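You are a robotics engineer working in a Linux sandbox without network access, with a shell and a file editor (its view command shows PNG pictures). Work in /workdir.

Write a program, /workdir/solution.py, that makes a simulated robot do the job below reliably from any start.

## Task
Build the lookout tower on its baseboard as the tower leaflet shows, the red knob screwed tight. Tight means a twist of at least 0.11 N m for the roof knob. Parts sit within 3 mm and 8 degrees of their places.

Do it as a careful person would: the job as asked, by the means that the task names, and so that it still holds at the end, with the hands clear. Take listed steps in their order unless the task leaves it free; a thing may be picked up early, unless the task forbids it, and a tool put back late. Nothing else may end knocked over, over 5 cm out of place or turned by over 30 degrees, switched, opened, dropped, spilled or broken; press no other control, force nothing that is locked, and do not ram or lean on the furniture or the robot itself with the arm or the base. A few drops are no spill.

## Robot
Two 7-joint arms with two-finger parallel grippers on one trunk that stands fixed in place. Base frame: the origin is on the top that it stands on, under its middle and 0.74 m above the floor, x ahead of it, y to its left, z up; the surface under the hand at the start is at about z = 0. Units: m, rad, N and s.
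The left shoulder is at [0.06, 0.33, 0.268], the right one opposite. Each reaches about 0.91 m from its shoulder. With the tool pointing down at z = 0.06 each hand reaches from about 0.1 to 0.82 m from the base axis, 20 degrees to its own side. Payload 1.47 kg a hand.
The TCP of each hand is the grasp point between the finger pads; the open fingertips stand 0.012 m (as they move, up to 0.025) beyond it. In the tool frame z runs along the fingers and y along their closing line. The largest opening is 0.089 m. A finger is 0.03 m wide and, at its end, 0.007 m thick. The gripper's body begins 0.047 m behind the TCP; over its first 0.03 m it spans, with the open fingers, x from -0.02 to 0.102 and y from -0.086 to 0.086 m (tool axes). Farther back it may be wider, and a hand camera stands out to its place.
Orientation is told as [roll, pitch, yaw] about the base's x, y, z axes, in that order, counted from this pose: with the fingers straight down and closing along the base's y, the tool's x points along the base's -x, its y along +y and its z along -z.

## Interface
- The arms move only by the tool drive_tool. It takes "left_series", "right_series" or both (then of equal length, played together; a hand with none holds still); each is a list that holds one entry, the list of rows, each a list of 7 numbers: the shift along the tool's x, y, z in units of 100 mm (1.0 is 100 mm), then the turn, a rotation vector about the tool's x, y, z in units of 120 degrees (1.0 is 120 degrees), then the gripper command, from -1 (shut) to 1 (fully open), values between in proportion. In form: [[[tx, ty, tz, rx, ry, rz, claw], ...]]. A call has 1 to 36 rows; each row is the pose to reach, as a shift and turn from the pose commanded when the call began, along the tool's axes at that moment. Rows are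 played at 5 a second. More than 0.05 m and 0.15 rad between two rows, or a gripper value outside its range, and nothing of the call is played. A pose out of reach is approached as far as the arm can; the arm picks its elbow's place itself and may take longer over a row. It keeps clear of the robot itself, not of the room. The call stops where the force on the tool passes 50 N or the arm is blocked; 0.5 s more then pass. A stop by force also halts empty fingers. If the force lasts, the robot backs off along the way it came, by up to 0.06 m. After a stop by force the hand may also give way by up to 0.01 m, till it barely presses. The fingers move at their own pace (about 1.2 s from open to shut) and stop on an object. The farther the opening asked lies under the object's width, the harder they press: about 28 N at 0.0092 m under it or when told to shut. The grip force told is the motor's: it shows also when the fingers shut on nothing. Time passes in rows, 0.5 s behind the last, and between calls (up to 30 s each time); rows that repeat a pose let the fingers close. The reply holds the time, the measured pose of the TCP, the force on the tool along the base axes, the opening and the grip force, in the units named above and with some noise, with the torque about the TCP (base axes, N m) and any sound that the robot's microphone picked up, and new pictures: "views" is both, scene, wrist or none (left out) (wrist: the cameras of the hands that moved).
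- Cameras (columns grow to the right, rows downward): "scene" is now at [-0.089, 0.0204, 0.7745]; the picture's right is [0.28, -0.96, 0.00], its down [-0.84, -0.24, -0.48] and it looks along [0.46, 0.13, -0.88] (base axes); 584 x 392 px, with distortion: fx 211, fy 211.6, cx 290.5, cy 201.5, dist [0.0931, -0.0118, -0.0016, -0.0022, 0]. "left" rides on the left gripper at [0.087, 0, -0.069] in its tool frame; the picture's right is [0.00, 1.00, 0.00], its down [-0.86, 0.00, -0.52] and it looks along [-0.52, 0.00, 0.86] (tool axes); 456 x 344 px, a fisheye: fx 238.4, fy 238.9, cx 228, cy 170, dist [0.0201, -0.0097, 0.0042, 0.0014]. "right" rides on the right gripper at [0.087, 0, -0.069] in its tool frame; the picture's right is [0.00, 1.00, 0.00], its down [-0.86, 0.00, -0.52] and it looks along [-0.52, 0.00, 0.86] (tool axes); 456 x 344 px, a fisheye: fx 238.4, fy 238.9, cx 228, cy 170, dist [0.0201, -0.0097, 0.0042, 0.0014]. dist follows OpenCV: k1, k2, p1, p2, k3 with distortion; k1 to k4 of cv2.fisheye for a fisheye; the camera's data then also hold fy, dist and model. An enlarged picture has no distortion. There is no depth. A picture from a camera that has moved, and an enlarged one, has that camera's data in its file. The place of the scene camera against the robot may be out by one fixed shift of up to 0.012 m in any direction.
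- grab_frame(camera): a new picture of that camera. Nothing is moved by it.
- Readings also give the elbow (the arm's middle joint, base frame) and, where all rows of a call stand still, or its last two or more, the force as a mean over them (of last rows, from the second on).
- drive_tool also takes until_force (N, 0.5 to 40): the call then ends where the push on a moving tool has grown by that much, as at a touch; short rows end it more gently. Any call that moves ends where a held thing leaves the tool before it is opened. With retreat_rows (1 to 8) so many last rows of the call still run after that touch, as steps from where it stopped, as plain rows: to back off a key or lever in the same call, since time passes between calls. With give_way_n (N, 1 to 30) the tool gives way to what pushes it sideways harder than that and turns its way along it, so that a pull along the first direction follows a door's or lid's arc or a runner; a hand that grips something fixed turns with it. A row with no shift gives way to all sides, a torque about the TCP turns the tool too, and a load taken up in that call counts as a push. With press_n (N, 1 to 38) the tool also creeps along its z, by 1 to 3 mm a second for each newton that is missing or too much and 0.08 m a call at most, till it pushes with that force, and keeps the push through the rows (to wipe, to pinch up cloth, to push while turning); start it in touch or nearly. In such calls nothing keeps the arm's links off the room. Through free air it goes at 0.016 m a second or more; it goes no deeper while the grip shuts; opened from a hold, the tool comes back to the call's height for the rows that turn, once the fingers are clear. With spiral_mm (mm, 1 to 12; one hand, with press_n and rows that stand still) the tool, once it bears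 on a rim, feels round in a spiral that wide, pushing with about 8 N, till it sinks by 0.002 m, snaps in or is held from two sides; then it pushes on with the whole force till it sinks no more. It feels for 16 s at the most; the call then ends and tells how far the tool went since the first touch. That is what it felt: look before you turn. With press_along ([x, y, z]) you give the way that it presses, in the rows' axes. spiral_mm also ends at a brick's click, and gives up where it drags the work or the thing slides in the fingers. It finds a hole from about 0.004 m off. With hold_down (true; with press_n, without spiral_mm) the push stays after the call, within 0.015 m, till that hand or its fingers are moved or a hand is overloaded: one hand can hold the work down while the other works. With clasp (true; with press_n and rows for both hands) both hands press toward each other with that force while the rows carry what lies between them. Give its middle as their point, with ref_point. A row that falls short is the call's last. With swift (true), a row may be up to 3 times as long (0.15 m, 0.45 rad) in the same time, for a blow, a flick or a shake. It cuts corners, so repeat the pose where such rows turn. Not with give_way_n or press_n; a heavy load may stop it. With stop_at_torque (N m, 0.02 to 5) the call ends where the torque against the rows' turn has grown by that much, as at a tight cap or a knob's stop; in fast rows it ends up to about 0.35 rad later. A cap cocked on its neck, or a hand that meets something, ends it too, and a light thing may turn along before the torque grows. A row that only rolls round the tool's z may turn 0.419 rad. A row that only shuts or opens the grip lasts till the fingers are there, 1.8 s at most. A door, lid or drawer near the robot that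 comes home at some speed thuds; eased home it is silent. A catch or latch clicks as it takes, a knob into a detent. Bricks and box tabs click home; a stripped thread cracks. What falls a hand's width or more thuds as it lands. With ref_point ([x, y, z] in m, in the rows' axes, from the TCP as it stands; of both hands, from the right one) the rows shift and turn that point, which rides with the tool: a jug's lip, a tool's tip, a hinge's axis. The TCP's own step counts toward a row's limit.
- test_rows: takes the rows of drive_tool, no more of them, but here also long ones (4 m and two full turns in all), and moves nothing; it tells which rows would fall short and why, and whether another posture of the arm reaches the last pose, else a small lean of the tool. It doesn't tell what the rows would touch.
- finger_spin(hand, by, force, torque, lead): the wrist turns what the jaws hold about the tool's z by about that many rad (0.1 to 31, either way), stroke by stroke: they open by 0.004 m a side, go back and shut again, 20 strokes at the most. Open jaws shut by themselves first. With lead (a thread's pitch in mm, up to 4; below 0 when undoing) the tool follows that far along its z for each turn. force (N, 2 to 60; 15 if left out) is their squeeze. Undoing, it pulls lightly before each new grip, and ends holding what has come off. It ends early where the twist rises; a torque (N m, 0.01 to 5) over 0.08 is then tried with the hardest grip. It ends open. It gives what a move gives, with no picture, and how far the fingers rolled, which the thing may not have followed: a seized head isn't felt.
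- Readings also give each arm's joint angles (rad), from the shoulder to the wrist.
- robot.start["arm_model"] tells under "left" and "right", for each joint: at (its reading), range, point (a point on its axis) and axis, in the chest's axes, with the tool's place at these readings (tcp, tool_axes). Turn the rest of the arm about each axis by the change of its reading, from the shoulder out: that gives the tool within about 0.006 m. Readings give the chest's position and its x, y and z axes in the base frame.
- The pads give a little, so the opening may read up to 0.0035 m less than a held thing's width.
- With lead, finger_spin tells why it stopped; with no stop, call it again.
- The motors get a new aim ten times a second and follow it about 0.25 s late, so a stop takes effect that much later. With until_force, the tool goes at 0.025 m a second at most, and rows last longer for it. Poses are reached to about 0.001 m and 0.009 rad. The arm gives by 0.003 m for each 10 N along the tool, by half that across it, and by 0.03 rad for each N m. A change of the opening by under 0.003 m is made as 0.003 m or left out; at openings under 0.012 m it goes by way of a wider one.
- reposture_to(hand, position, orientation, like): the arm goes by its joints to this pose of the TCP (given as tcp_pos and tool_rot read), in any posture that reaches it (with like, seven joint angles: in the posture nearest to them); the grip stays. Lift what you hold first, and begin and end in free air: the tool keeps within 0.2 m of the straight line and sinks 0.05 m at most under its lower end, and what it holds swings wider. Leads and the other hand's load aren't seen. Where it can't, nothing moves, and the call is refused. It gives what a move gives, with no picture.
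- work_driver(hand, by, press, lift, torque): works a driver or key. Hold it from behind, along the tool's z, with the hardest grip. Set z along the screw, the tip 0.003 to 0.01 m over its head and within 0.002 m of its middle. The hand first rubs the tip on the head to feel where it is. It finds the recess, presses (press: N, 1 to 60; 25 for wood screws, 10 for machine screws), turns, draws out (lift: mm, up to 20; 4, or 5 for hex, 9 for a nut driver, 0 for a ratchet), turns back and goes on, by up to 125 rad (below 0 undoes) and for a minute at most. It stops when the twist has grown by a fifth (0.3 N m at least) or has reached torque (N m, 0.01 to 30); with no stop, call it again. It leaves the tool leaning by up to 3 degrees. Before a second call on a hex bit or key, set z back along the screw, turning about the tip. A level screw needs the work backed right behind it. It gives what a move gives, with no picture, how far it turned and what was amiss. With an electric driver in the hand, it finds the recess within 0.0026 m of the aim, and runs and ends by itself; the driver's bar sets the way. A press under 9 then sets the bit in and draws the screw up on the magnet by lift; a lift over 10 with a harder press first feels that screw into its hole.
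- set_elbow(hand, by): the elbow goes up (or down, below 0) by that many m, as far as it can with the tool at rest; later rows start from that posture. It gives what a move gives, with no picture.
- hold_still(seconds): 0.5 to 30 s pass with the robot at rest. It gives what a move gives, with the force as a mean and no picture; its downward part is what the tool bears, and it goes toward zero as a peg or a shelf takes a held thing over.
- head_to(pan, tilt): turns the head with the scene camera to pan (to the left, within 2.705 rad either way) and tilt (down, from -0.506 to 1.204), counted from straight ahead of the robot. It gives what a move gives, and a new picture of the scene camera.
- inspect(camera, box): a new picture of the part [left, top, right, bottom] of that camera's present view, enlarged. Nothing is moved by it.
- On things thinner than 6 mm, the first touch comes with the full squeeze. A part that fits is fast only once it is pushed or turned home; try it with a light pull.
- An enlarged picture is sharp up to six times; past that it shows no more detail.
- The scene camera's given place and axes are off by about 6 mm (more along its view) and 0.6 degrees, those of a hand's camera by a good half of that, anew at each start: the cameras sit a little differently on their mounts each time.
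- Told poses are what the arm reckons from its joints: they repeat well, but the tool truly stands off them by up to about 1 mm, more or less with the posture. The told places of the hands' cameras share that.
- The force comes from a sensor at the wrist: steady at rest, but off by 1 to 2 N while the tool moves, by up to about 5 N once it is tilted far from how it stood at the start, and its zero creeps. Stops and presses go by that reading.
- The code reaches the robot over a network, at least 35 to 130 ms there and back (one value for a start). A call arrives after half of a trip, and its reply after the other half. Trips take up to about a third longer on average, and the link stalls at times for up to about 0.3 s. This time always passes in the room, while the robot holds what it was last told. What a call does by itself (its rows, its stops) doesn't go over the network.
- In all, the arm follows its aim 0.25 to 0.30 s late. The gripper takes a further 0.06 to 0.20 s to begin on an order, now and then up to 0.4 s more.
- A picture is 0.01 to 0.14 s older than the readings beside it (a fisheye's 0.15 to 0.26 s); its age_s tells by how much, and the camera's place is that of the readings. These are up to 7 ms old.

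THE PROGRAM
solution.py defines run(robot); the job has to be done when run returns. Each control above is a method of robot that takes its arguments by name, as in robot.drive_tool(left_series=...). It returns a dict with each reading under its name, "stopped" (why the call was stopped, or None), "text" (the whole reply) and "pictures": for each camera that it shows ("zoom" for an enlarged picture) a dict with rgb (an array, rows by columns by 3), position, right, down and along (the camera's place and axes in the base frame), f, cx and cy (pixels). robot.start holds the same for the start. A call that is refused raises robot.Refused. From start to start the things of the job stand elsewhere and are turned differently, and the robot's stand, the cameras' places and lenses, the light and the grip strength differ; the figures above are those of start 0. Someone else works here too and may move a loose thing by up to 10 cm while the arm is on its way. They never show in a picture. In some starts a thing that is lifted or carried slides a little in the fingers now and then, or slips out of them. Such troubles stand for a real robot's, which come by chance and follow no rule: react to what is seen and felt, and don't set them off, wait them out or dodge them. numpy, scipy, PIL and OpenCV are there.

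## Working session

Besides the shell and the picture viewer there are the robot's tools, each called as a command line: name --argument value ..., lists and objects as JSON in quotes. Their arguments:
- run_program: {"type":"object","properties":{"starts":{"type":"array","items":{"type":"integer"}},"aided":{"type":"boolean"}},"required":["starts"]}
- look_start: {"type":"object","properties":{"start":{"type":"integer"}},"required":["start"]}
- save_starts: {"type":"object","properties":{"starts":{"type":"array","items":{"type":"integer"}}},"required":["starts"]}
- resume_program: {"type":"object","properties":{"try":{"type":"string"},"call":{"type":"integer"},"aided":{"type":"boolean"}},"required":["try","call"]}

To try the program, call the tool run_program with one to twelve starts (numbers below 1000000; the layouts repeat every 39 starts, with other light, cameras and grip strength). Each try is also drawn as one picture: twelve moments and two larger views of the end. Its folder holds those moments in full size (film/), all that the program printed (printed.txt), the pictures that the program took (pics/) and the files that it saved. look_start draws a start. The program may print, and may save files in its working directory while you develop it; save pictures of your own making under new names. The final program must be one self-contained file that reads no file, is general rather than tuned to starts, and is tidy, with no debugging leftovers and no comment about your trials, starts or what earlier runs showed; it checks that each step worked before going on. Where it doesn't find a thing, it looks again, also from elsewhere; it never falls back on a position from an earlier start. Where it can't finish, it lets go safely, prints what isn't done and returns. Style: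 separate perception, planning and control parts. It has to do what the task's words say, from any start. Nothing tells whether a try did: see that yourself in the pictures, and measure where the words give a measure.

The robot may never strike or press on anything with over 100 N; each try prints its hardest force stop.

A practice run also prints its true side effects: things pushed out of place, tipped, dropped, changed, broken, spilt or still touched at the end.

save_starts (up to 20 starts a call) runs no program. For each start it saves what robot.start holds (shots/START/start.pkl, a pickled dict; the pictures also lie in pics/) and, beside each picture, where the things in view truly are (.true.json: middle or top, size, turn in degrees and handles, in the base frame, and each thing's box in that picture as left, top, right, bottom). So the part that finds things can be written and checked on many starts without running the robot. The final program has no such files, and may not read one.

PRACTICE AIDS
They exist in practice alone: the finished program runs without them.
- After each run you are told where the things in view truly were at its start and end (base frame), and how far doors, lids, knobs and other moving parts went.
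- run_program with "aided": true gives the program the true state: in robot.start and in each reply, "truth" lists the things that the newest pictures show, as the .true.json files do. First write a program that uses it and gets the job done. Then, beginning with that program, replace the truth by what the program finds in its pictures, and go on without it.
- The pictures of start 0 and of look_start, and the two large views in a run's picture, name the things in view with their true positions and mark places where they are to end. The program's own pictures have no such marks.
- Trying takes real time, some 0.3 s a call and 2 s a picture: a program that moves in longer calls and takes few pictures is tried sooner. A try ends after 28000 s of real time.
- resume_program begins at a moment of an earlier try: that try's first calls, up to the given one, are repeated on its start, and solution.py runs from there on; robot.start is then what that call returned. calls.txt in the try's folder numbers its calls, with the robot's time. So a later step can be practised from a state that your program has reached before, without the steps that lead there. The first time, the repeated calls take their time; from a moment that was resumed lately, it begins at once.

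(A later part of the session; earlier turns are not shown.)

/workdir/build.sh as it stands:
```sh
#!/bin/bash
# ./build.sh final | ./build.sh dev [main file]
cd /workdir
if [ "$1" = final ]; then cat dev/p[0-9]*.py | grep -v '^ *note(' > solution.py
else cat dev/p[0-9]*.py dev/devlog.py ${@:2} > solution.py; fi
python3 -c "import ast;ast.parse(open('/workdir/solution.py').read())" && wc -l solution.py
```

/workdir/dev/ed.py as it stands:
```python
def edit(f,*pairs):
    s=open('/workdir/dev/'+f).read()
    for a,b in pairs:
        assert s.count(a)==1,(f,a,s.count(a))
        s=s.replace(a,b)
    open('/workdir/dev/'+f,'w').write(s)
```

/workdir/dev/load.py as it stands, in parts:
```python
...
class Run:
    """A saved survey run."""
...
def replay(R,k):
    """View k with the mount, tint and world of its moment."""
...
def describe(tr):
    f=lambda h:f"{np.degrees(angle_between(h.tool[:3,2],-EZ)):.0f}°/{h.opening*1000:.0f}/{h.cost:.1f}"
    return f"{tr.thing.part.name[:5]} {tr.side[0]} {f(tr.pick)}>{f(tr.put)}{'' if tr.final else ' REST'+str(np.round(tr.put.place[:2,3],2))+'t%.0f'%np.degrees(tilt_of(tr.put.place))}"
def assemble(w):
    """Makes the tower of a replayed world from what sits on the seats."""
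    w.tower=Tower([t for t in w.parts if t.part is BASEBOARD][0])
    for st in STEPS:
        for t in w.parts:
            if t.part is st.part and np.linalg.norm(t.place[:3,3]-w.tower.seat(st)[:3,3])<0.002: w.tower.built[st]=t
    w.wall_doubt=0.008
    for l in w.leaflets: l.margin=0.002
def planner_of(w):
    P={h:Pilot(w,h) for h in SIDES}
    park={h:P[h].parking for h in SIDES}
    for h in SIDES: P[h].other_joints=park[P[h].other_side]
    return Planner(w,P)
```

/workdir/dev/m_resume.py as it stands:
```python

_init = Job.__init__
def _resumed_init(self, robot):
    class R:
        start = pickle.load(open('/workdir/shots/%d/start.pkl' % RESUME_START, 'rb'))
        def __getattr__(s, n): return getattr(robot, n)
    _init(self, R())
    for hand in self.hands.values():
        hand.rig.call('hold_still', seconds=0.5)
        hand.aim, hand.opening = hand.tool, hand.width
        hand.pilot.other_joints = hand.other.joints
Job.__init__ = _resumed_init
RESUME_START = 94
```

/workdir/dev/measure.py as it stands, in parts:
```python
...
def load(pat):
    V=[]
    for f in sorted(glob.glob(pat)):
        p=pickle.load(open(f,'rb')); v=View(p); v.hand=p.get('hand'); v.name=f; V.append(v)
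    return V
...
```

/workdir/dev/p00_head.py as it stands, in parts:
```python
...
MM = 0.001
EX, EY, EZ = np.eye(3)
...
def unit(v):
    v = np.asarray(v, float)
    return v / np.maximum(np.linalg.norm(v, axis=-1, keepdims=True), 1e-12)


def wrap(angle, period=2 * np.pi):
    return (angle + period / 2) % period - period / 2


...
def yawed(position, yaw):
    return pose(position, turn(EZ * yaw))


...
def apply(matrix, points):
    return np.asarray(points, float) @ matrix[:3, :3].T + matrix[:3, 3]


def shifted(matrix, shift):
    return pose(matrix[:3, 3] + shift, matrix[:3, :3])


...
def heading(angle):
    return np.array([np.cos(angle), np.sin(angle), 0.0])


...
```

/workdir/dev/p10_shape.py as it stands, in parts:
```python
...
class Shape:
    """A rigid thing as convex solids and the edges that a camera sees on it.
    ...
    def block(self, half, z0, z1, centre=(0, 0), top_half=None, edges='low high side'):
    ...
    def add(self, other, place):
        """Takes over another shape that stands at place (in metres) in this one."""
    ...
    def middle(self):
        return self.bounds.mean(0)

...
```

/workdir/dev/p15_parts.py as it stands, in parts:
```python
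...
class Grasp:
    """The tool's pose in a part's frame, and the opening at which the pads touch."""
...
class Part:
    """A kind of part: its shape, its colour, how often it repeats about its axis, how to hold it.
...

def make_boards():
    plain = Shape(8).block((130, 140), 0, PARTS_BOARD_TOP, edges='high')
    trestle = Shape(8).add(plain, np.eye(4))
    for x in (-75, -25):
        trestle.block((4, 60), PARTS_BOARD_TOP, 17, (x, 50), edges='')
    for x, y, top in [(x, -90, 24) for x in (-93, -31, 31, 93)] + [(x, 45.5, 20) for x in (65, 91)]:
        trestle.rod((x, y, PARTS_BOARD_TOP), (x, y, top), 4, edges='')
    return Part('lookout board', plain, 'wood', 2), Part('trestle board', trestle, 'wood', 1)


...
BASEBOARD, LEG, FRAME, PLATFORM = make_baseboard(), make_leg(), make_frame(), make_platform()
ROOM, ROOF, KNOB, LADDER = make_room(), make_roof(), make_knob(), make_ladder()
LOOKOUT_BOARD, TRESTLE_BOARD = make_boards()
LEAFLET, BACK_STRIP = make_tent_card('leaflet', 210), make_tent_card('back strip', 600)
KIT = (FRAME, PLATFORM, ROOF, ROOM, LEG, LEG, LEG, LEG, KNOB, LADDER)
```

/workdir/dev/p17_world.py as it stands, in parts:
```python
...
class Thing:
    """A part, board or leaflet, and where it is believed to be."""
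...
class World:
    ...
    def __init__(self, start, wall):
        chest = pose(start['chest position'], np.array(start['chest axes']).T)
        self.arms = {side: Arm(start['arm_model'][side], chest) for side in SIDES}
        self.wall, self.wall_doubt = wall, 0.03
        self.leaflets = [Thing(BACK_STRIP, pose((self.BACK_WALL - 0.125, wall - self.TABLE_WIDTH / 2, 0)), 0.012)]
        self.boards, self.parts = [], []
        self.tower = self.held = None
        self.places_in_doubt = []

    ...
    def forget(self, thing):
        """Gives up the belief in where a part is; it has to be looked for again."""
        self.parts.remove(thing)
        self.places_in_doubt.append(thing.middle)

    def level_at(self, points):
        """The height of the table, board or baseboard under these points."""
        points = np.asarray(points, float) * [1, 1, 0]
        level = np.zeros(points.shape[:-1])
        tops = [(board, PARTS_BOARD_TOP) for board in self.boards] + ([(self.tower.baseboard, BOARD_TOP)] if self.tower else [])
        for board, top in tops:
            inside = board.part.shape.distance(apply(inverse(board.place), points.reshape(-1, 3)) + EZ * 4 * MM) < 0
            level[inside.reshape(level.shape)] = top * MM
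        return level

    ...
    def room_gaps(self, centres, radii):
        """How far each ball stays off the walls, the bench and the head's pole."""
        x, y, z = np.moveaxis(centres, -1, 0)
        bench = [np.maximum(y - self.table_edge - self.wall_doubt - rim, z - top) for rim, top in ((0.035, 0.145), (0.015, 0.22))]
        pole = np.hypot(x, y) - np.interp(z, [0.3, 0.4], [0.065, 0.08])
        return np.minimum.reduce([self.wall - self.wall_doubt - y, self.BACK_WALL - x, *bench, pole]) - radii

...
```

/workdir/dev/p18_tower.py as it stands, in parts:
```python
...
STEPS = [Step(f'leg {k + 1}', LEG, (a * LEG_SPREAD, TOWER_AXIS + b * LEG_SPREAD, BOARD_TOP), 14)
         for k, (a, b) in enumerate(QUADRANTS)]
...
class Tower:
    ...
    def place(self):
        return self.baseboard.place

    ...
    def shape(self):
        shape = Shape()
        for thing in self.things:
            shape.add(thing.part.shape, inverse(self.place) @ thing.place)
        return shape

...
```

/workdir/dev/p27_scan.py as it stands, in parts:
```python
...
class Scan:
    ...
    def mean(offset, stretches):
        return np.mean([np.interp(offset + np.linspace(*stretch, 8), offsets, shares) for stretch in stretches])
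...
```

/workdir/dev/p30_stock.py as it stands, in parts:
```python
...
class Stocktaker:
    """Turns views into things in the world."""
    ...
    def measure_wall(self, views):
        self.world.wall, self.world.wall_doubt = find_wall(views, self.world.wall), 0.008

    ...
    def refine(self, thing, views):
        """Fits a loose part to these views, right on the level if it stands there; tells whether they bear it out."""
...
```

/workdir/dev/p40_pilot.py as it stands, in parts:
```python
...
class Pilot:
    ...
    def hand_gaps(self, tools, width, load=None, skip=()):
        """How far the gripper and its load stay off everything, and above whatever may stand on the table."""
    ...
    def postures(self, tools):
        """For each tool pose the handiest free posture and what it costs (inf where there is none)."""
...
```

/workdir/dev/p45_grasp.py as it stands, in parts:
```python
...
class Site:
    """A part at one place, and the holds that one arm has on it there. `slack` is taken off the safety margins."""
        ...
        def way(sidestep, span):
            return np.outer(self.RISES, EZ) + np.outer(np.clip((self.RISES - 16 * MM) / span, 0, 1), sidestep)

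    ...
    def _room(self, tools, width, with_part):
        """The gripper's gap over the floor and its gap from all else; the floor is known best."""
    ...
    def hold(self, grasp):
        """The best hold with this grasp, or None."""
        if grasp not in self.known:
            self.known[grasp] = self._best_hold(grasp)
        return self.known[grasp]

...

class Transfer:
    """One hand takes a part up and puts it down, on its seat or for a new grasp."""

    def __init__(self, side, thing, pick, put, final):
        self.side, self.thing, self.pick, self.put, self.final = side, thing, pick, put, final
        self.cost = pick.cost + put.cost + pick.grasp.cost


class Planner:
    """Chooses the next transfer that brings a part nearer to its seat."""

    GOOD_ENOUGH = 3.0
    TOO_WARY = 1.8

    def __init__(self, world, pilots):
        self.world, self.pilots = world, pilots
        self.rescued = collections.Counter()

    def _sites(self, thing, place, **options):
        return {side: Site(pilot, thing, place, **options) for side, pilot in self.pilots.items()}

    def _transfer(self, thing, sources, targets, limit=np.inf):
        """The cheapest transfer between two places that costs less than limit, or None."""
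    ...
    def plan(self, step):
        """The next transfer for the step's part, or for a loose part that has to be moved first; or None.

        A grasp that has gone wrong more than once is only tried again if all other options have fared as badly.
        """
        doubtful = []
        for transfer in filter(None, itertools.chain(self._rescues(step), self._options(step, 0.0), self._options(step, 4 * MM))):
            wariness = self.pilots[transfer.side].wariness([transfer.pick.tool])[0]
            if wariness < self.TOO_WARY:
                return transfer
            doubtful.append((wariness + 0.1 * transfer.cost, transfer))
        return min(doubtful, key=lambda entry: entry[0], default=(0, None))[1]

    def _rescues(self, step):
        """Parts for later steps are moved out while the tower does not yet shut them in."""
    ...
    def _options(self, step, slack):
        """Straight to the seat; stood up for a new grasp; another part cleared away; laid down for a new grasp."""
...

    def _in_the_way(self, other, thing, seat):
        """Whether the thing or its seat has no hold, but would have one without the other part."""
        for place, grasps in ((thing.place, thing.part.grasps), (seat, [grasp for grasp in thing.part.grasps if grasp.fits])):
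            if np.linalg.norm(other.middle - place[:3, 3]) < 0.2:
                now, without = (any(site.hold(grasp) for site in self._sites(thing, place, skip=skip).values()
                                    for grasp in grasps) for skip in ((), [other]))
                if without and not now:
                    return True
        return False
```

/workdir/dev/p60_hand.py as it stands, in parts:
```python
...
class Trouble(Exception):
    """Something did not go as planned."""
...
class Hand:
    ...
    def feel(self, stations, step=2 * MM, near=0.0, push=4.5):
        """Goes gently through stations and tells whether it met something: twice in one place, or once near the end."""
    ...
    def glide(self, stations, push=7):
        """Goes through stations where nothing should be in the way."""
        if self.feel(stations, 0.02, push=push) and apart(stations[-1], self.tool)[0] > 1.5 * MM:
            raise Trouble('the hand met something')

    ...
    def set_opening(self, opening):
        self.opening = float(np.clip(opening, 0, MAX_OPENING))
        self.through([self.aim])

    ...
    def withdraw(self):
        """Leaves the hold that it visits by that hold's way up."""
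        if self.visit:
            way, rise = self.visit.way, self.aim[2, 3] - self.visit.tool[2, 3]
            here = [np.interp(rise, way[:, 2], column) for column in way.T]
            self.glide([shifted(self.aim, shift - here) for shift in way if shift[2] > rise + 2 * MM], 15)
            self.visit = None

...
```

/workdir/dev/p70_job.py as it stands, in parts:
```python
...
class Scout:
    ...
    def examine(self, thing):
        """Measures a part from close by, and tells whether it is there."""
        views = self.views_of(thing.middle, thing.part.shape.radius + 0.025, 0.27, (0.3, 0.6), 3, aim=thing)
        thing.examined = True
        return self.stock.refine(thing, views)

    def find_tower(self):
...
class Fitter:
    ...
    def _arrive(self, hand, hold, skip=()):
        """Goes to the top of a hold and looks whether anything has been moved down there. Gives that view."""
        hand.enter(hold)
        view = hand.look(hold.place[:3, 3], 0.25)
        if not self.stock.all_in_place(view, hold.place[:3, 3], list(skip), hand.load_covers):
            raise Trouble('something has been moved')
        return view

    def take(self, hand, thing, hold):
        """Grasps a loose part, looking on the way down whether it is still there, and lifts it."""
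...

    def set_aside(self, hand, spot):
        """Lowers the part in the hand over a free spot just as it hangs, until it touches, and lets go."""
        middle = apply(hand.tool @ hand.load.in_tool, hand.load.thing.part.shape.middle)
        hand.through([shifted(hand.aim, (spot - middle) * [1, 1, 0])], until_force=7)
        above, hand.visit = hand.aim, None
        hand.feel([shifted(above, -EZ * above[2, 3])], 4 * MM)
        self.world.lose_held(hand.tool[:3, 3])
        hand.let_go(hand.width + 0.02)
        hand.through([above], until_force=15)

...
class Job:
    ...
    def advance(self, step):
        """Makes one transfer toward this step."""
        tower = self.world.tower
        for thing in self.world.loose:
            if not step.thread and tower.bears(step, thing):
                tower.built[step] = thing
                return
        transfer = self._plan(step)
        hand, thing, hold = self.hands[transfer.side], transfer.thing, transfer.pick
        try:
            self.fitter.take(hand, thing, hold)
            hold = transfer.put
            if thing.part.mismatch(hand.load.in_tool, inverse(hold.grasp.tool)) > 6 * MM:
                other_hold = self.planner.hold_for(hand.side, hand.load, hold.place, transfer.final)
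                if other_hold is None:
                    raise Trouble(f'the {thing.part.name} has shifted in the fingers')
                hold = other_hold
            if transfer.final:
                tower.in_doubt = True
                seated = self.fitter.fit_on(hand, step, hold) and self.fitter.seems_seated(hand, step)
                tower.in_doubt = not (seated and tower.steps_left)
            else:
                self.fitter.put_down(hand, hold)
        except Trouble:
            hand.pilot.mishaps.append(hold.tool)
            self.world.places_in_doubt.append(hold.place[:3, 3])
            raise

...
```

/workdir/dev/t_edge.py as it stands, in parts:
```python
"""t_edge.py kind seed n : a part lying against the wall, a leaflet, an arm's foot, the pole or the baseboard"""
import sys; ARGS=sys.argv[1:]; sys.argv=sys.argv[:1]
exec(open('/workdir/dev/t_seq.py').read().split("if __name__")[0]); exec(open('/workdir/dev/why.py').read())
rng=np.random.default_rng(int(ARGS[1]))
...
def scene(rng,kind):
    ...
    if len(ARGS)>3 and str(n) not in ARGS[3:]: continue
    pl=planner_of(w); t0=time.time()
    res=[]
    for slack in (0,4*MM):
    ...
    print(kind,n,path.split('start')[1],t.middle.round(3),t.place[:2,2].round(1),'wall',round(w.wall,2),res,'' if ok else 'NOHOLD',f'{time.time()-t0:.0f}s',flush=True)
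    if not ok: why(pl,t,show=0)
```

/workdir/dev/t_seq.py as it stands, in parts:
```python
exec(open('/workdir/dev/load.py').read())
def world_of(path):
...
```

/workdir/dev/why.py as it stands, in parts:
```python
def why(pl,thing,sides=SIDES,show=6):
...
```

```bash
cd /workdir/dev; python3 - <<'E'
from ed import edit
edit('p15_parts.py',
("""def make_boards():""","""def make_spot():
    \"\"\"A spot on the table; its grasps are the ways in which the shut fingers can hover just over it.\"\"\"
    grasps = []
    for lean, roll, swing in itertools.product((0, 25, -25, 45), (0, 25, -25, 45, -45), range(0, 360, 45)):
        height = 2.5 + 15 * abs(np.sin(np.radians(lean))) * np.cos(np.radians(roll)) + 7 * abs(np.sin(np.radians(roll)))
        cost = (abs(lean) + abs(roll) + swing % 90) / 60
        grasps.append(Grasp((0, 0, height), 0, lean, 0, swing=swing, cost=cost, roll=roll))
    return Part('spot', Shape().block((2, 2), 0, 2), 'table', 1, grasps)


def make_boards():"""),
("""LOOKOUT_BOARD, TRESTLE_BOARD = make_boards()
""","""SPOT = make_spot()
LOOKOUT_BOARD, TRESTLE_BOARD = make_boards()
"""))
edit('p45_grasp.py',
("""class Transfer:
    \"\"\"One hand takes a part up and puts it down, on its seat or for a new grasp.\"\"\"
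""","""class PushSite(Site):
    \"\"\"A spot on the table, and the ways that one arm has to bring its shut fingers down to it.\"\"\"

    def _opening(self, risen, grasp):
        floor, around = self._room(risen[:15], 0.0, False)
        return min(around.min(), 9 * MM) if floor.min() > 0.8 * MM else -1.0, 0.0


class Transfer:
    \"\"\"One hand takes a part up and puts it down, on its seat or for a new grasp; or it pushes it along the table.\"\"\"
"""),
("""        self.cost = pick.cost + put.cost + pick.grasp.cost
""","""        self.cost = pick.cost + put.cost + pick.grasp.cost
        self.pushes = pick.grasp in SPOT.grasps
"""),
("""    def _sites(self, thing, place, **options):
        return {side: Site(pilot, thing, place, **options) for side, pilot in self.pilots.items()}
""","""    def _sites(self, thing, place, kind=Site, **options):
        return {side: kind(pilot, thing, place, **options) for side, pilot in self.pilots.items()}
"""),
("""        for transfer in filter(None, itertools.chain(self._rescues(step), self._options(step, 0.0), self._options(step, 4 * MM))):
""","""        options = self._rescues(step), self._options(step, 0.0), self._options(step, self.SLACK), self._pushes(step)
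        for transfer in filter(None, itertools.chain(*options)):
"""),
("""    TOO_WARY = 1.8
""","""    TOO_WARY = 1.8
    SLACK = 4 * MM
"""),
("""    def _in_the_way(self, other, thing, seat):""","""    def _pushes(self, step):
        \"\"\"Straight pushes that bring a low part to where there is a hold on it, the shortest first.\"\"\"
        low = [thing for thing in self.world.loose if thing.part is step.part and thing.middle[2] < 0.04]
        for thing, length, angle in itertools.product(low, (0.06, 0.11, 0.17, 0.25), np.arange(24) * np.pi / 12):
            skin, ahead, aside = apply(thing.place, thing.part.shape.skin), heading(angle), heading(angle + np.pi / 2)
            rear = skin[skin @ ahead < (skin @ ahead).min() + 3 * MM].mean(0)
            if abs((rear - thing.middle) @ aside) < 0.012 and self._slides_into_reach(thing, length * ahead):
                for offset in (0, -7 * MM, 7 * MM):
                    yield self._push(thing, rear + offset * aside, angle, length)

    def _slides_into_reach(self, thing, shift):
        \"\"\"Whether nothing bars the part's way, and there is a hold on it at the end and somewhat before.\"\"\"
        skin = apply(thing.place, thing.part.shape.skin) + EZ * 4 * MM
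        gaps = self.world.gaps(skin + np.linspace(0, 1, 40)[:, None, None] * shift, 0.0, [thing])
        if np.any(gaps < np.minimum(gaps[0], 3 * MM) - 2 * MM) or (thing.middle + shift)[0] < 0.08:
            return False
        ends = (self._sites(thing, shifted(thing.place, shift - short * unit(shift)), slack=self.SLACK) for short in (0, 0.02))
        return all(any(site.hold(grasp) for grasp in thing.part.grasps for site in sites.values()) for sites in ends)

    def _push(self, thing, rear, angle, length):
        \"\"\"The cheapest transfer that pushes a part at its rear point, or None.\"\"\"
        track = rear + np.outer(np.linspace(-0.035, length - 0.015, 25), heading(angle))
        track[:, 2] = self.world.level_at(track).max()
        spot = Thing(SPOT, yawed(track[0], angle))
        starts = self._sites(spot, spot.place, PushSite, slack=self.SLACK)
        ends = self._sites(spot, yawed(track[-1], angle), PushSite, skip=[thing], slack=self.SLACK)
        transfer = self._transfer(spot, starts, ends)
        if transfer is None:
            return None
        tools = np.array([shifted(transfer.pick.tool, point - track[0]) for point in track])
        gaps = self.pilots[transfer.side].hand_gaps(tools, 0.0, skip=[thing])
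        if np.any(gaps < np.minimum(gaps[0], 3 * MM) - 2 * MM):
            return None
        return Transfer(transfer.side, thing, transfer.pick, transfer.put, False)

    def _in_the_way(self, other, thing, seat):"""))
edit('p70_job.py',
("""    def set_aside(self, hand, spot):""","""    def push(self, hand, thing, start, end):
        \"\"\"Sets the shut fingers down behind a part and pushes it along; it then has to be looked for again.\"\"\"
        stroke = end.place[:3, 3] - start.place[:3, 3]
        hand.withdraw()
        hand.set_opening(0.0)
        self._arrive(hand, start)
        hand.glide([shifted(start.tool, shift) for shift in start.way[::-1]], 4.5)
        self.world.places_in_doubt.append(thing.middle + stroke)
        self.world.forget(thing)
        hand.visit = end
        met = hand.feel([end.tool], 4 * MM)
        hand.glide([shifted(hand.aim, -0.012 * unit(stroke))])
        hand.withdraw()
        if met:
            raise Trouble(f'the {thing.part.name} does not slide any farther')

    def set_aside(self, hand, spot):"""),
("""        try:
            self.fitter.take(hand, thing, hold)
""","""        try:
            if transfer.pushes:
                self.fitter.push(hand, thing, hold, transfer.put)
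                return
            self.fitter.take(hand, thing, hold)
"""))
edit('t_edge.py',("""    if not ok: why(pl,t,show=0)""","""    if not ok:
        t0=time.time(); tr=next(filter(None,pl._pushes(STEPS[3])),None)
        print('     ',(describe(tr),(tr.put.place-tr.pick.place)[:2,3].round(2)) if tr else 'NOPUSH',f'{time.time()-t0:.0f}s',flush=True)"""))
E
cd ..; export OMP_NUM_THREADS=1 OPENBLAS_NUM_THREADS=1; (timeout 560 python3 dev/t_edge.py foot,pole 1 12 > /tmp/e1.txt 2>&1 &) ; timeout 400 python3 dev/t_edge.py wall,leaf 1 14 > /tmp/e2.txt 2>&1; sleep 120; cat /tmp/e2.txt /tmp/e1.txt | grep -A1 -E "NOHOLD|Error" | grep -v "^--" | sed 's/\[(0, None), (0, None)\] NOHOLD//' | paste - - 
```

```text
wall 2 3 [0.181 0.64  0.01 ] [1. 0.] wall 0.65  1s	      ('leg l 60°/0/1.8>60°/0/1.5 REST[0.22 0.63]t0', array([0.13, 0.  ])) 11s
wall 3 30 [0.211 0.54  0.01 ] [1. 0.] wall 0.55  0s	      ('leg l 60°/0/3.0>60°/0/1.8 REST[0.25 0.53]t0', array([0.13, 0.  ])) 2s
wall 4 35 [0.162 0.64  0.01 ] [1. 0.] wall 0.65  1s	      NOPUSH 16s
wall 6 10 [0.097 0.739 0.01 ] [ 1. -0.] wall 0.75  1s	      ('leg l 50°/0/2.0>50°/0/1.4 REST[0.13 0.73]t0', array([0.13, 0.  ])) 24s
wall 7 24 [0.064 0.637 0.01 ] [-1.  -0.1] wall 0.65  1s	      NOPUSH 21s
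wall 12 33 [0.054 0.738 0.01 ] [ 1. -0.] wall 0.75  1s	      ('leg l 45°/0/1.7>45°/0/1.8 REST[0.15 0.73]t0', array([0.19, 0.  ])) 12s
wall 13 32 [0.165 0.635 0.01 ] [ 1.  -0.1] wall 0.65  1s	      NOPUSH 12s
leaf 5 29 [0.496 0.414 0.01 ] [-0.1  1. ] wall 0.75  0s	      ('leg l 50°/0/0.8>50°/0/0.3 REST[0.49 0.4 ]t0', array([0.  , 0.08])) 3s
leaf 7 29 [0.498 0.392 0.01 ] [-0.  1.] wall 0.75  0s	      ('leg l 35°/0/0.1>35°/0/0.6 REST[0.5  0.35]t0', array([ 0.  , -0.13])) 9s
foot 0 18 [0.101 0.263 0.01 ] [1.  0.2] wall 0.7  1s	      NOPUSH 16s
foot 1 12 [0.131 0.309 0.01 ] [-0.2 -1. ] wall 0.65  0s	      ('leg l 50°/0/0.3>50°/0/1.0 REST[0.14 0.29]t0', array([0.02, 0.08])) 7s
foot 2 3 [0.135 0.341 0.01 ] [0.1 1. ] wall 0.65  1s	      NOPUSH 63s
foot 3 35 [0.113 0.381 0.01 ] [-0.6  0.8] wall 0.65  0s	      NOPUSH 21s
foot 4 18 [0.116 0.375 0.01 ] [ 0.6 -0.8] wall 0.7  0s	      NOPUSH 20s
foot 6 24 [0.086 0.401 0.01 ] [ 1.  -0.2] wall 0.65  0s	      NOPUSH 0s
foot 9 33 [0.117 0.284 0.01 ] [0.6 0.8] wall 0.75  0s	      NOPUSH 6s
foot 10 8 [0.075 0.403 0.01 ] [ 1.  -0.1] wall 0.65  0s	      NOPUSH 0s
foot 11 0 [0.1  0.39 0.01] [ 0.8 -0.6] wall 0.75  0s	      ('leg l 45°/0/0.2>45°/0/1.1 REST[0.1  0.41]t0', array([ 0.07, -0.04])) 9s
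pole 1 32 [ 0.06  -0.002  0.01 ] [-0. -1.] wall 0.65  0s	      NOPUSH 21s
pole 2 29 [ 0.061 -0.003  0.01 ] [ 0. -1.] wall 0.75  0s	      ('leg l 45°/0/0.9>45°/0/0.2 REST[ 0.09 -0.04]t0', array([ 0.03, -0.13])) 10s
pole 3 0 [ 0.06  -0.007  0.01 ] [0.2 1. ] wall 0.75  0s	      NOPUSH 21s
pole 4 29 [0.04  0.044 0.01 ] [ 0.6 -0.8] wall 0.75  0s	      NOPUSH 20s
pole 5 33 [0.06  0.012 0.01 ] [ 0.3 -0.9] wall 0.75  0s	      NOPUSH 8s
pole 6 34 [0.06  0.006 0.01 ] [-0.1  1. ] wall 0.75  0s	      ('leg l 50°/0/0.2>50°/0/0.6 REST[ 0.09 -0.03]t0', array([ 0.03, -0.13])) 24s
```

```bash
cd /workdir; cat > /tmp/k.py <<'E'
import sys; sys.argv=['x','wall','1','14']
exec(open('/workdir/dev/t_edge.py').read().split("\nif __name__")[0])
for n in range(14):
    path,w,t=scene(rng,'wall')
    if n not in (4,7,13): continue
    pl=planner_of(w); seen=set()
    def _t(thing,s,e,limit=np.inf):
        r=Planner._transfer(pl,thing,s,e,limit)
        a=[g for g in SPOT.grasps if s['left'].hold(g)]; b=[g for g in a if e['left'].hold(g)]
        print(n,thing.place[:2,3].round(3),e['left'].places[0][:2,3].round(3),len(a),len(b),[s['left'].hold(g).approach for g in b],bool(r))
        if not a and len(seen)<3: seen.add(len(seen)); why(pl,thing,['left'],0)
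        return r
    pl._transfer=_t
    next(filter(None,pl._pushes(STEPS[3])),None)
E
python3 /tmp/k.py
```

```text
4 [0.07  0.641] [0.2   0.641] 0 0 [] False
left {'around': 160}
4 [0.07  0.634] [0.2   0.634] 0 0 [] False
left {'around': 156, 'reach': 4}
4 [0.07  0.648] [0.2   0.648] 0 0 [] False
left {'around': 160}
4 [0.071 0.655] [0.196 0.621] 0 0 [] False
4 [0.069 0.648] [0.195 0.614] 0 0 [] False
4 [0.073 0.661] [0.198 0.628] 0 0 [] False
4 [0.07  0.641] [0.26  0.641] 0 0 [] False
4 [0.07  0.634] [0.26  0.634] 0 0 [] False
4 [0.07  0.648] [0.26  0.648] 0 0 [] False
4 [0.071 0.655] [0.254 0.605] 0 0 [] False
4 [0.069 0.648] [0.253 0.599] 0 0 [] False
4 [0.073 0.661] [0.256 0.612] 0 0 [] False
4 [0.07  0.641] [0.34  0.641] 0 0 [] False
4 [0.07  0.634] [0.34  0.634] 0 0 [] False
4 [0.07  0.648] [0.34  0.648] 0 0 [] False
4 [0.071 0.655] [0.332 0.585] 0 0 [] False
4 [0.069 0.648] [0.33  0.578] 0 0 [] False
4 [0.073 0.661] [0.333 0.591] 0 0 [] False
7 [-0.027  0.633] [0.163 0.633] 2 0 [] False
7 [-0.027  0.626] [0.163 0.626] 8 0 [] False
7 [-0.027  0.64 ] [0.163 0.64 ] 0 0 [] False
left {'around': 160}
7 [-0.027  0.633] [0.243 0.633] 2 0 [] False
7 [-0.027  0.626] [0.243 0.626] 8 2 [False, False] False
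7 [-0.027  0.64 ] [0.243 0.64 ] 0 0 [] False
left {'around': 160}
13 [0.073 0.641] [0.203 0.641] 0 0 [] False
left {'around': 160}
13 [0.073 0.634] [0.203 0.634] 0 0 [] False
left {'around': 156, 'reach': 4}
13 [0.073 0.648] [0.203 0.648] 0 0 [] False
left {'around': 160}
13 [0.074 0.654] [0.2  0.62] 0 0 [] False
13 [0.072 0.647] [0.198 0.613] 0 0 [] False
13 [0.076 0.66 ] [0.202 0.627] 0 0 [] False
13 [0.073 0.641] [0.263 0.641] 0 0 [] False
13 [0.073 0.634] [0.263 0.634] 0 0 [] False
13 [0.073 0.648] [0.263 0.648] 0 0 [] False
13 [0.074 0.654] [0.258 0.604] 0 0 [] False
13 [0.072 0.647] [0.256 0.598] 0 0 [] False
13 [0.076 0.66 ] [0.26  0.611] 0 0 [] False
13 [0.073 0.641] [0.343 0.641] 0 0 [] False
13 [0.073 0.634] [0.343 0.634] 0 0 [] False
13 [0.073 0.648] [0.343 0.648] 0 0 [] False
13 [0.074 0.654] [0.335 0.584] 0 0 [] False
13 [0.072 0.647] [0.333 0.577] 0 0 [] False
13 [0.076 0.66 ] [0.337 0.59 ] 0 0 [] False
```

```bash
cd /workdir/dev; python3 - <<'E'
from ed import edit
edit('p45_grasp.py',
("""                for offset in (0, -7 * MM, 7 * MM):
                    yield self._push(thing, rear + offset * aside, angle, length)
""","""                for run_up, offset in itertools.product((0.035, 0.06), (0, -7, 7, -12, 12)):
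                    track = rear + offset * MM * aside + np.outer(np.linspace(-run_up, length - 0.015, 25), ahead)
                    yield self._push(thing, track, angle)
"""),
("""    def _push(self, thing, rear, angle, length):
        \"\"\"The cheapest transfer that pushes a part at its rear point, or None.\"\"\"
        track = rear + np.outer(np.linspace(-0.035, length - 0.015, 25), heading(angle))
""","""    def _push(self, thing, track, angle):
        \"\"\"The cheapest transfer that takes the shut fingers along a track through a part's place, or None.\"\"\"
"""))
E
cd ..; export OMP_NUM_THREADS=1 OPENBLAS_NUM_THREADS=1; (timeout 560 python3 dev/t_edge.py foot 1 12 > /tmp/e1.txt 2>&1 &) ; timeout 500 python3 dev/t_edge.py wall 1 26 > /tmp/e2.txt 2>&1; sleep 60; cat /tmp/e2.txt /tmp/e1.txt | grep -A1 -E "NOHOLD|Error" | grep -v "^--" | sed 's/\[(0, None), (0, None)\] NOHOLD//' | paste - - 
```

```text
grep: (standard input): binary file matches
```

```bash
cd /workdir; pkill -f t_edge; cat /tmp/e2.txt /tmp/e1.txt | tr -d '\000' | grep -a -A1 -E "NOHOLD|Error" | grep -av "^--" | sed 's/\[(0, None), (0, None)\] NOHOLD//' | paste - - ; ./build.sh dev dev/m_resume.py
```

```text
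wall 2 3 [0.181 0.64  0.01 ] [1. 0.] wall 0.65  1s	      ('leg l 60°/0/1.8>60°/0/1.5 REST[0.22 0.63]t0', array([0.13, 0.  ])) 22s
wall 3 30 [0.211 0.54  0.01 ] [1. 0.] wall 0.55  1s	      ('leg l 60°/0/3.0>60°/0/1.8 REST[0.25 0.53]t0', array([0.13, 0.  ])) 2s
wall 4 35 [0.162 0.64  0.01 ] [1. 0.] wall 0.65  1s	      ('leg l 50°/0/1.5>50°/0/1.2 REST[0.2  0.63]t0', array([0.13, 0.  ])) 9s
wall 6 10 [0.097 0.739 0.01 ] [ 1. -0.] wall 0.75  1s	      ('leg l 50°/0/2.0>50°/0/1.4 REST[0.13 0.73]t0', array([0.13, 0.  ])) 26s
wall 7 24 [0.064 0.637 0.01 ] [-1.  -0.1] wall 0.65  1s	      NOPUSH 68s
wall 12 33 [0.054 0.738 0.01 ] [ 1. -0.] wall 0.75  1s	      ('leg l 45°/0/1.7>45°/0/1.8 REST[0.15 0.73]t0', array([0.19, 0.  ])) 11s
wall 13 32 [0.165 0.635 0.01 ] [ 1.  -0.1] wall 0.65  1s	      ('leg l 50°/0/1.5>50°/0/1.2 REST[0.2  0.63]t0', array([0.13, 0.  ])) 8s
wall 14 8 [0.114 0.637 0.01 ] [-1.   0.1] wall 0.65  1s	      ('leg l 60°/0/2.8>60°/0/1.7 REST[0.15 0.63]t0', array([0.13, 0.  ])) 7s
wall 17 2 [0.134 0.539 0.01 ] [-1. -0.] wall 0.55  0s	      NOPUSH 7s
wall 20 0 [0.307 0.73  0.01 ] [ 1.  -0.2] wall 0.75  0s	      ('leg l 45°/0/1.7>45°/0/1.4 REST[0.29 0.74]t0', array([0.08, 0.  ])) 1s
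wall 24 2 [0.1   0.536 0.01 ] [-1.  -0.1] wall 0.55  0s	      NOPUSH 11s
foot 0 18 [0.101 0.263 0.01 ] [1.  0.2] wall 0.7  1s	      NOPUSH 54s
foot 1 12 [0.131 0.309 0.01 ] [-0.2 -1. ] wall 0.65  0s	      ('leg l 50°/0/0.3>50°/0/1.0 REST[0.14 0.29]t0', array([0.02, 0.08])) 6s
foot 2 3 [0.135 0.341 0.01 ] [0.1 1. ] wall 0.65  1s	      ('leg l 35°/0/0.3>35°/0/1.4 REST[0.15 0.35]t0', array([ 0. , -0.1])) 72s
foot 3 35 [0.113 0.381 0.01 ] [-0.6  0.8] wall 0.65  0s	      ('leg l 50°/0/0.2>50°/0/0.7 REST[0.12 0.4 ]t0', array([ 0.06, -0.06])) 42s
foot 4 18 [0.116 0.375 0.01 ] [ 0.6 -0.8] wall 0.7  0s	      ('leg l 35°/0/0.5>35°/0/2.1 REST[0.16 0.36]t0', array([ 0.09, -0.09])) 37s
foot 6 24 [0.086 0.401 0.01 ] [ 1.  -0.2] wall 0.65  0s	      NOPUSH 0s
foot 9 33 [0.117 0.284 0.01 ] [0.6 0.8] wall 0.75  0s	      NOPUSH 13s
foot 10 8 [0.075 0.403 0.01 ] [ 1.  -0.1] wall 0.65  0s	      NOPUSH 0s
foot 11 0 [0.1  0.39 0.01] [ 0.8 -0.6] wall 0.75  0s	      ('leg l 45°/0/0.2>45°/0/1.1 REST[0.1  0.41]t0', array([ 0.07, -0.04])) 9s
2882 solution.py
```

resume_program --try "033_start94" --call 214

```text
start 94: the program ran to its end; ended at 1266 s after 389 calls; force stops 0; side effects: none; picture: runs/035_start94/film.png
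truly, at the start (base frame, m): tower baseboard middle [0.304, -0.102, 0.018], turned 71.0 degrees; tower leg middle [0.195, 0.338, 0.067], turned -90.0 degrees; tower leg middle [0.195, 0.276, 0.067], turned -90.0 degrees; tower leg middle [0.195, 0.214, 0.067], turned -90.0 degrees; tower leg middle [0.195, 0.152, 0.067], turned -90.0 degrees; brace frame middle [0.335, 0.295, 0.022], turned -90.0 degrees; tower platform middle [0.213, -0.406, 0.061], turned 37.0 degrees; lookout room middle [0.437, -0.433, 0.031], turned -172.0 degrees; tower roof middle [0.356, -0.282, 0.027], turned 87.0 degrees; toy ladder middle [0.484, 0.163, 0.042], turned -90.0 degrees; roof knob middle [0.374, -0.504, 0.021], turned -167.0 degrees; long notched log middle [0.407, -0.75, 0.145], turned -91.0 degrees; long notched log middle [0.442, -0.75, 0.145], turned -90.0 degrees; lookout board middle [0.34, -0.393, 0.005], turned -88.0 degrees; long notched log middle [0.372, -0.749, 0.145], turned -90.0 degrees; long notched log middle [0.477, -0.75, 0.145], turned -90.0 degrees
truly, at the end (base frame, m): tower baseboard middle [0.304, -0.103, 0.018], turned 71.0 degrees; tower leg middle [0.234, 0.539, 0.01], turned -95.0 degrees; tower leg middle [0.268, -0.052, 0.079], turned -104.0 degrees; tower leg middle [0.336, -0.076, 0.079], turned -52.0 degrees; tower leg middle [0.313, -0.143, 0.079], turned -17.0 degrees; brace frame middle [0.335, 0.295, 0.022], turned -90.0 degrees; tower platform middle [0.213, -0.406, 0.061], turned 37.0 degrees; lookout room middle [0.437, -0.433, 0.031], turned -172.0 degrees; tower roof middle [0.356, -0.282, 0.027], turned 87.0 degrees; toy ladder middle [0.484, 0.163, 0.042], turned -90.0 degrees; roof knob middle [0.374, -0.504, 0.021],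 turned -167.0 degrees; long notched log middle [0.372, -0.749, 0.145], turned -90.0 degrees; short rough log middle [0.172, -0.75, 0.137], turned -91.0 degrees; long rough log middle [0.218, -0.77, 0.137], turned -91.0 degrees; shortest rough log middle [0.125, -0.74, 0.137], turned -90.0 degrees; mitre lock knob middle [0.017, -0.72, 0.187], turned to -0.0 degrees (shut 0.0, open 120.0)
truly, parts that move: mitre lock knob turns from 0 (shut) to 120 (open) degrees: -0 at the start, -0 to -0 on the way, -0 at the end
leg 4: no way to take the leg
leg 4: no way to take the leg
leg 4: no way to take the leg
leg 4: no way to take the leg
leg 4: no way to take the leg
leg 4: no way to take the leg
leg 4: no way to take the leg
leg 4: no way to take the leg
leg 4: no way to take the leg
leg 4: no way to take the leg
leg 4: no way to take the leg
leg 4: no way to take the leg
leg 4: no way to take the leg
leg 4: no way to take the leg
leg 4: no way to take the leg
leg 4: no way to take the leg
Giving up: the leg 4 could not be fitted
Not done: leg 4, brace frame, platform, lookout room, roof, knob, ladder
calls 389 pics 117 cpu 414
```

```bash
cd /workdir; grep -v "^ " runs/035_start94/log.txt | cut -c1-150 | head -22; cat > /tmp/k.py <<'E'
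import sys; sys.argv=sys.argv[:1]
exec(open('/workdir/dev/load.py').read()); exec(open('/workdir/dev/why.py').read())
import shutil; shutil.copy('/workdir/shots/94/start.pkl','/workdir/runs/035_start94/start.pkl')
R=Run('/workdir/runs/035_start94'); w=R.world
ks=[k for k in range(24) if R.recs[k]['radius'] in (0.24,0.27)]
for k in ks: replay(R,k)
Stocktaker(w).measure_wall([R.views[k] for k in ks])
replay(R,len(R.recs)-1); assemble(w); pl=planner_of(w)
t=[t for t in w.loose if t.part is LEG][0]
print('wall',w.wall,t.middle,t.place[:3,2])
why(pl,t,['left'],3)
def _t(thing,s,e,limit=np.inf):
    r=Planner._transfer(pl,thing,s,e,limit)
    a=[g for g in SPOT.grasps if s['left'].hold(g)]; b=[g for g in a if e['left'].hold(g)]
    if a or abs(thing.place[1,3]-e['left'].places[0][1,3])<0.001 and e['left'].places[0][0,3]<0.3:
      print(thing.place[:2,3].round(3),e['left'].places[0][:2,3].round(3),len(a),len(b),[s['left'].hold(g).approach for g in b],bool(r),end=' ')
      S=s['left']; c=collections.Counter()
      for g in SPOT.grasps:
        T=S.places@g.tool; fl,ar=S._room(T,0,False)
        c['floor' if fl<0.8*MM else 'around' if ar<2*MM else 'reach' if not np.isfinite(S.pilot.postures(T)[1][0]) else 'ok' if S.hold(g) else 'way']+=1
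      print(dict(c))
    return r
pl._transfer=_t
print(next(filter(None,pl._pushes(STEPS[3])),None))
E
python3 /tmp/k.py
```

```text
#19 calibrated right 0.74 [0.3,-0.1,-0.] 71.16
#47 calibrated left 0.74 [0.3,-0.1,0.] 71.03
#59 leaflet 0.82 (array([ 0.6049, -0.2754,  0.0005]), np.float64(-0.07206364520860269))
#59 leaflet 0.77 (array([0.6055, 0.1846, 0.0005]), np.float64(-0.09883826641490832))
#59 board trestle board 0.96 []
#59 board lookout board 0.79 []
#59 find brace frame 0.86 (array([0.3352, 0.2946, 0.0165]), np.float64(0.6292032877571865))
#59 find platform 0.84 (array([ 0.2121, -0.4061,  0.0089]), np.float64(0.17813234252091453))
#59 find roof 0.76 (array([ 0.3556, -0.2821,  0.0093]), np.float64(0.5018290048370772))
#59 find lookout room 0.82 (array([ 0.4371, -0.4324,  0.0086]), np.float64(0.15977450954383077))
#59 find leg 0.87 (array([ 0.2679, -0.0521,  0.0211]), np.float64(0.2904515664425364))
#59 find leg 0.85 (array([ 0.3124, -0.1435,  0.021 ]), np.float64(0.15102111463011708))
#59 find leg 0.81 (array([ 0.3361, -0.0756,  0.0211]), np.float64(0.255143481245273))
#59 find leg 0.64 (array([0.2916, 0.535 , 0.0089]), np.float64(93.2127952582711))
#59 find knob 0.78 (array([ 0.3582, -0.5086,  0.0191]), np.float64(82.98251862589709))
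#59 find ladder 0.64 (array([0.4297, 0.1634, 0.0038]), np.float64(47.32091518919135))
#88 TROUBLE leg 4 no way to take the leg
#99 review [0.23,0.54,0.02] []
#108 TROUBLE leg 4 no way to take the leg
#117 review [0.23,0.54,0.02] []
#126 TROUBLE leg 4 no way to take the leg
#137 review [0.23,0.54,0.02] []
wall 0.5450000000000002 [0.23461539 0.53966714 0.00951791] [-0.99608851  0.08082096 -0.03571633]
left {'floor': 40, 'around': 94}
   (np.float64(-3.5), np.float64(2.1), np.float64(-1.5), 48, [0.07, 0.5, -0.87], [-1.0, 0.08, -0.04])
   (np.float64(-5.3), np.float64(-4.5), np.float64(0.4), 48, [0.08, 0.7, -0.71], [1.0, -0.08, 0.04])
   (np.float64(-5.4), np.float64(-4.6), np.float64(-2.9), 48, [0.09, 0.96, -0.26], [1.0, -0.08, 0.04])
[0.143 0.544] [0.223 0.544] 0 0 [] False {'around': 160}
[0.143 0.537] [0.223 0.537] 0 0 [] False {'around': 160}
[0.143 0.551] [0.223 0.551] 0 0 [] False {'around': 160}
[0.143 0.532] [0.223 0.532] 0 0 [] False {'around': 159, 'reach': 1}
[0.143 0.556] [0.223 0.556] 0 0 [] False {'around': 160}
[0.118 0.544] [0.223 0.544] 0 0 [] False {'around': 160}
[0.118 0.537] [0.223 0.537] 0 0 [] False {'around': 160}
[0.118 0.551] [0.223 0.551] 0 0 [] False {'around': 160}
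[0.118 0.532] [0.223 0.532] 0 0 [] False {'around': 160}
[0.118 0.556] [0.223 0.556] 0 0 [] False {'around': 160}
[0.143 0.544] [0.273 0.544] 0 0 [] False {'around': 160}
[0.143 0.537] [0.273 0.537] 0 0 [] False {'around': 160}
[0.143 0.551] [0.273 0.551] 0 0 [] False {'around': 160}
[0.143 0.532] [0.273 0.532] 0 0 [] False {'around': 159, 'reach': 1}
[0.143 0.556] [0.273 0.556] 0 0 [] False {'around': 160}
[0.118 0.544] [0.273 0.544] 0 0 [] False {'around': 160}
[0.118 0.537] [0.273 0.537] 0 0 [] False {'around': 160}
[0.118 0.551] [0.273 0.551] 0 0 [] False {'around': 160}
[0.118 0.532] [0.273 0.532] 0 0 [] False {'around': 160}
[0.118 0.556] [0.273 0.556] 0 0 [] False {'around': 160}
None
```

```bash
cd /workdir/dev; python3 - <<'E'
from ed import edit
edit('p17_world.py',
("""        self.wall, self.wall_doubt = wall, 0.03
""","""        self.wall, self.wall_doubt, self.proven_room = wall, 0.03, -np.inf
"""),
("""    def level_at(self, points):""","""    def bound_wall_by(self, thing):
        \"\"\"A well measured part shows that the left wall is no nearer than the part's far side.\"\"\"
        far_side = apply(thing.place, thing.part.shape.corners)[:, 1].max()
        self.proven_room = max(self.proven_room, min(far_side, self.wall + self.wall_doubt) - 5 * MM)

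    def level_at(self, points):"""),
("""        return np.minimum.reduce([self.wall - self.wall_doubt - y, self.BACK_WALL""","""        wall = max(self.wall - self.wall_doubt, self.proven_room)
        return np.minimum.reduce([wall - y, self.BACK_WALL"""))
edit('p70_job.py',
("""        return self.stock.refine(thing, views)
""","""        if not self.stock.refine(thing, views):
            return False
        self.world.bound_wall_by(thing)
        return True
"""))
edit('t_edge.py',("    pl=planner_of(w); t0=time.time()\n    res=[]","    w.bound_wall_by(t); pl=planner_of(w); t0=time.time()\n    res=[]"))
E
cd ..; sed -i 's/^print(.wall.,w.wall/w.bound_wall_by(t); print("wall",w.wall/' /tmp/k.py; python3 /tmp/k.py; cat > /tmp/w.py <<'E'
import sys; sys.argv=sys.argv[:1]
exec(open('/workdir/dev/load.py').read())
out=[]
for d in sorted(glob.glob('/workdir/runs/026*')+glob.glob('/workdir/runs/031*')):
    R=Run(d); ks=[k for k in range(24) if R.recs[k]['radius'] in (0.24,0.27)]
    for k in ks: replay(R,k)
    Stocktaker(R.world).measure_wall([R.views[k] for k in ks]); out.append(round(float(wrap(R.world.wall,0.05)/MM)))
print(out)
E
python3 /tmp/w.py
```

```text
wall 0.5450000000000002 [0.23461539 0.53966714 0.00951791] [-0.99608851  0.08082096 -0.03571633]
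left {'floor': 40, 'around': 93, 'way': 1}
   (np.float64(1.3), np.float64(2.1), np.float64(6.8), 48, [0.07, 0.5, -0.87], [-1.0, 0.08, -0.04])
   (np.float64(-0.4), np.float64(5.1), np.float64(1.6), 48, [0.07, 0.5, -0.87], [-1.0, 0.08, -0.04])
   (np.float64(-0.6), np.float64(0.2), np.float64(4.3), 48, [0.09, 0.86, -0.5], [1.0, -0.08, 0.04])
[0.143 0.544] [0.223 0.544] 0 0 [] False {'around': 160}
[0.143 0.537] [0.223 0.537] 1 1 [True] True {'around': 151, 'reach': 6, 'way': 2, 'ok': 1}
<__main__.Transfer object at 0x7fbf4fb51090>
[-3, -1, -3, -3, -3, -3, -5, -4, -2, -4, -5, -4, -2, -3, -1, -3, -3, -3, -5, -3, -3, -3, -4, -2]
```

```bash
cd /workdir; ./build.sh dev dev/m_resume.py
```

```text
2891 solution.py
```

resume_program --try "033_start94" --call 214

```text
start 94: the program ran to its end; ended at 2142 s after 750 calls; force stops 0; side effects: none; picture: runs/036_start94/film.png
truly, at the start (base frame, m): tower baseboard middle [0.304, -0.102, 0.018], turned 71.0 degrees; tower leg middle [0.195, 0.338, 0.067], turned -90.0 degrees; tower leg middle [0.195, 0.276, 0.067], turned -90.0 degrees; tower leg middle [0.195, 0.214, 0.067], turned -90.0 degrees; tower leg middle [0.195, 0.152, 0.067], turned -90.0 degrees; brace frame middle [0.335, 0.295, 0.022], turned -90.0 degrees; tower platform middle [0.213, -0.406, 0.061], turned 37.0 degrees; lookout room middle [0.437, -0.433, 0.031], turned -172.0 degrees; tower roof middle [0.356, -0.282, 0.027], turned 87.0 degrees; toy ladder middle [0.484, 0.163, 0.042], turned -90.0 degrees; roof knob middle [0.374, -0.504, 0.021], turned -167.0 degrees; long notched log middle [0.407, -0.75, 0.145], turned -91.0 degrees; long notched log middle [0.442, -0.75, 0.145], turned -90.0 degrees;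 lookout board middle [0.34, -0.393, 0.005], turned -88.0 degrees; long notched log middle [0.372, -0.749, 0.145], turned -90.0 degrees; long notched log middle [0.477, -0.75, 0.145], turned -90.0 degrees
truly, at the end (base frame, m): tower baseboard middle [0.305, -0.102, 0.018], turned 71.0 degrees; tower leg middle [0.245, -0.12, 0.079], turned 23.0 degrees; tower leg middle [0.268, -0.052, 0.079], turned -106.0 degrees; tower leg middle [0.336, -0.075, 0.079], turned -54.0 degrees; tower leg middle [0.313, -0.143, 0.079], turned -19.0 degrees; brace frame middle [0.29, -0.098, 0.074], turned 161.0 degrees; tower platform middle [0.29, -0.098, 0.178], turned -110.0 degrees; lookout room middle [0.291, -0.098, 0.16], turned 71.0 degrees; tower roof middle [0.291, -0.098, 0.2], turned -20.0 degrees; toy ladder middle [0.354, -0.119, 0.089], turned 71.0 degrees; roof knob middle [0.29, -0.098, 0.234], turned -103.0 degrees; long notched log middle [0.372, -0.749, 0.145], turned -90.0 degrees; short rough log middle [0.172, -0.75, 0.137], turned -91.0 degrees; long rough log middle [0.218, -0.77, 0.137], turned -91.0 degrees; shortest rough log middle [0.125, -0.74, 0.137], turned -90.0 degrees; mitre lock knob middle [0.017, -0.72, 0.187], turned to -0.0 degrees (shut 0.0, open 120.0)
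truly, parts that move: mitre lock knob turns from 0 (shut) to 120 (open) degrees: -0 at the start, -0 to -0 on the way, -0 at the end
leg 4: the leg does not slide any farther
leg 4: the leg is not where it was
leg 4: the leg slipped out of the fingers
leg 4: the leg is not where it was
leg 4: the leg is not where it was
brace frame: the brace frame slipped out of the fingers
lookout room: something has been moved
The knob took a twist of 0.18 N m.
ladder: the ladder slipped out of the fingers
The tower is built.
calls 750 pics 181 cpu 426
```

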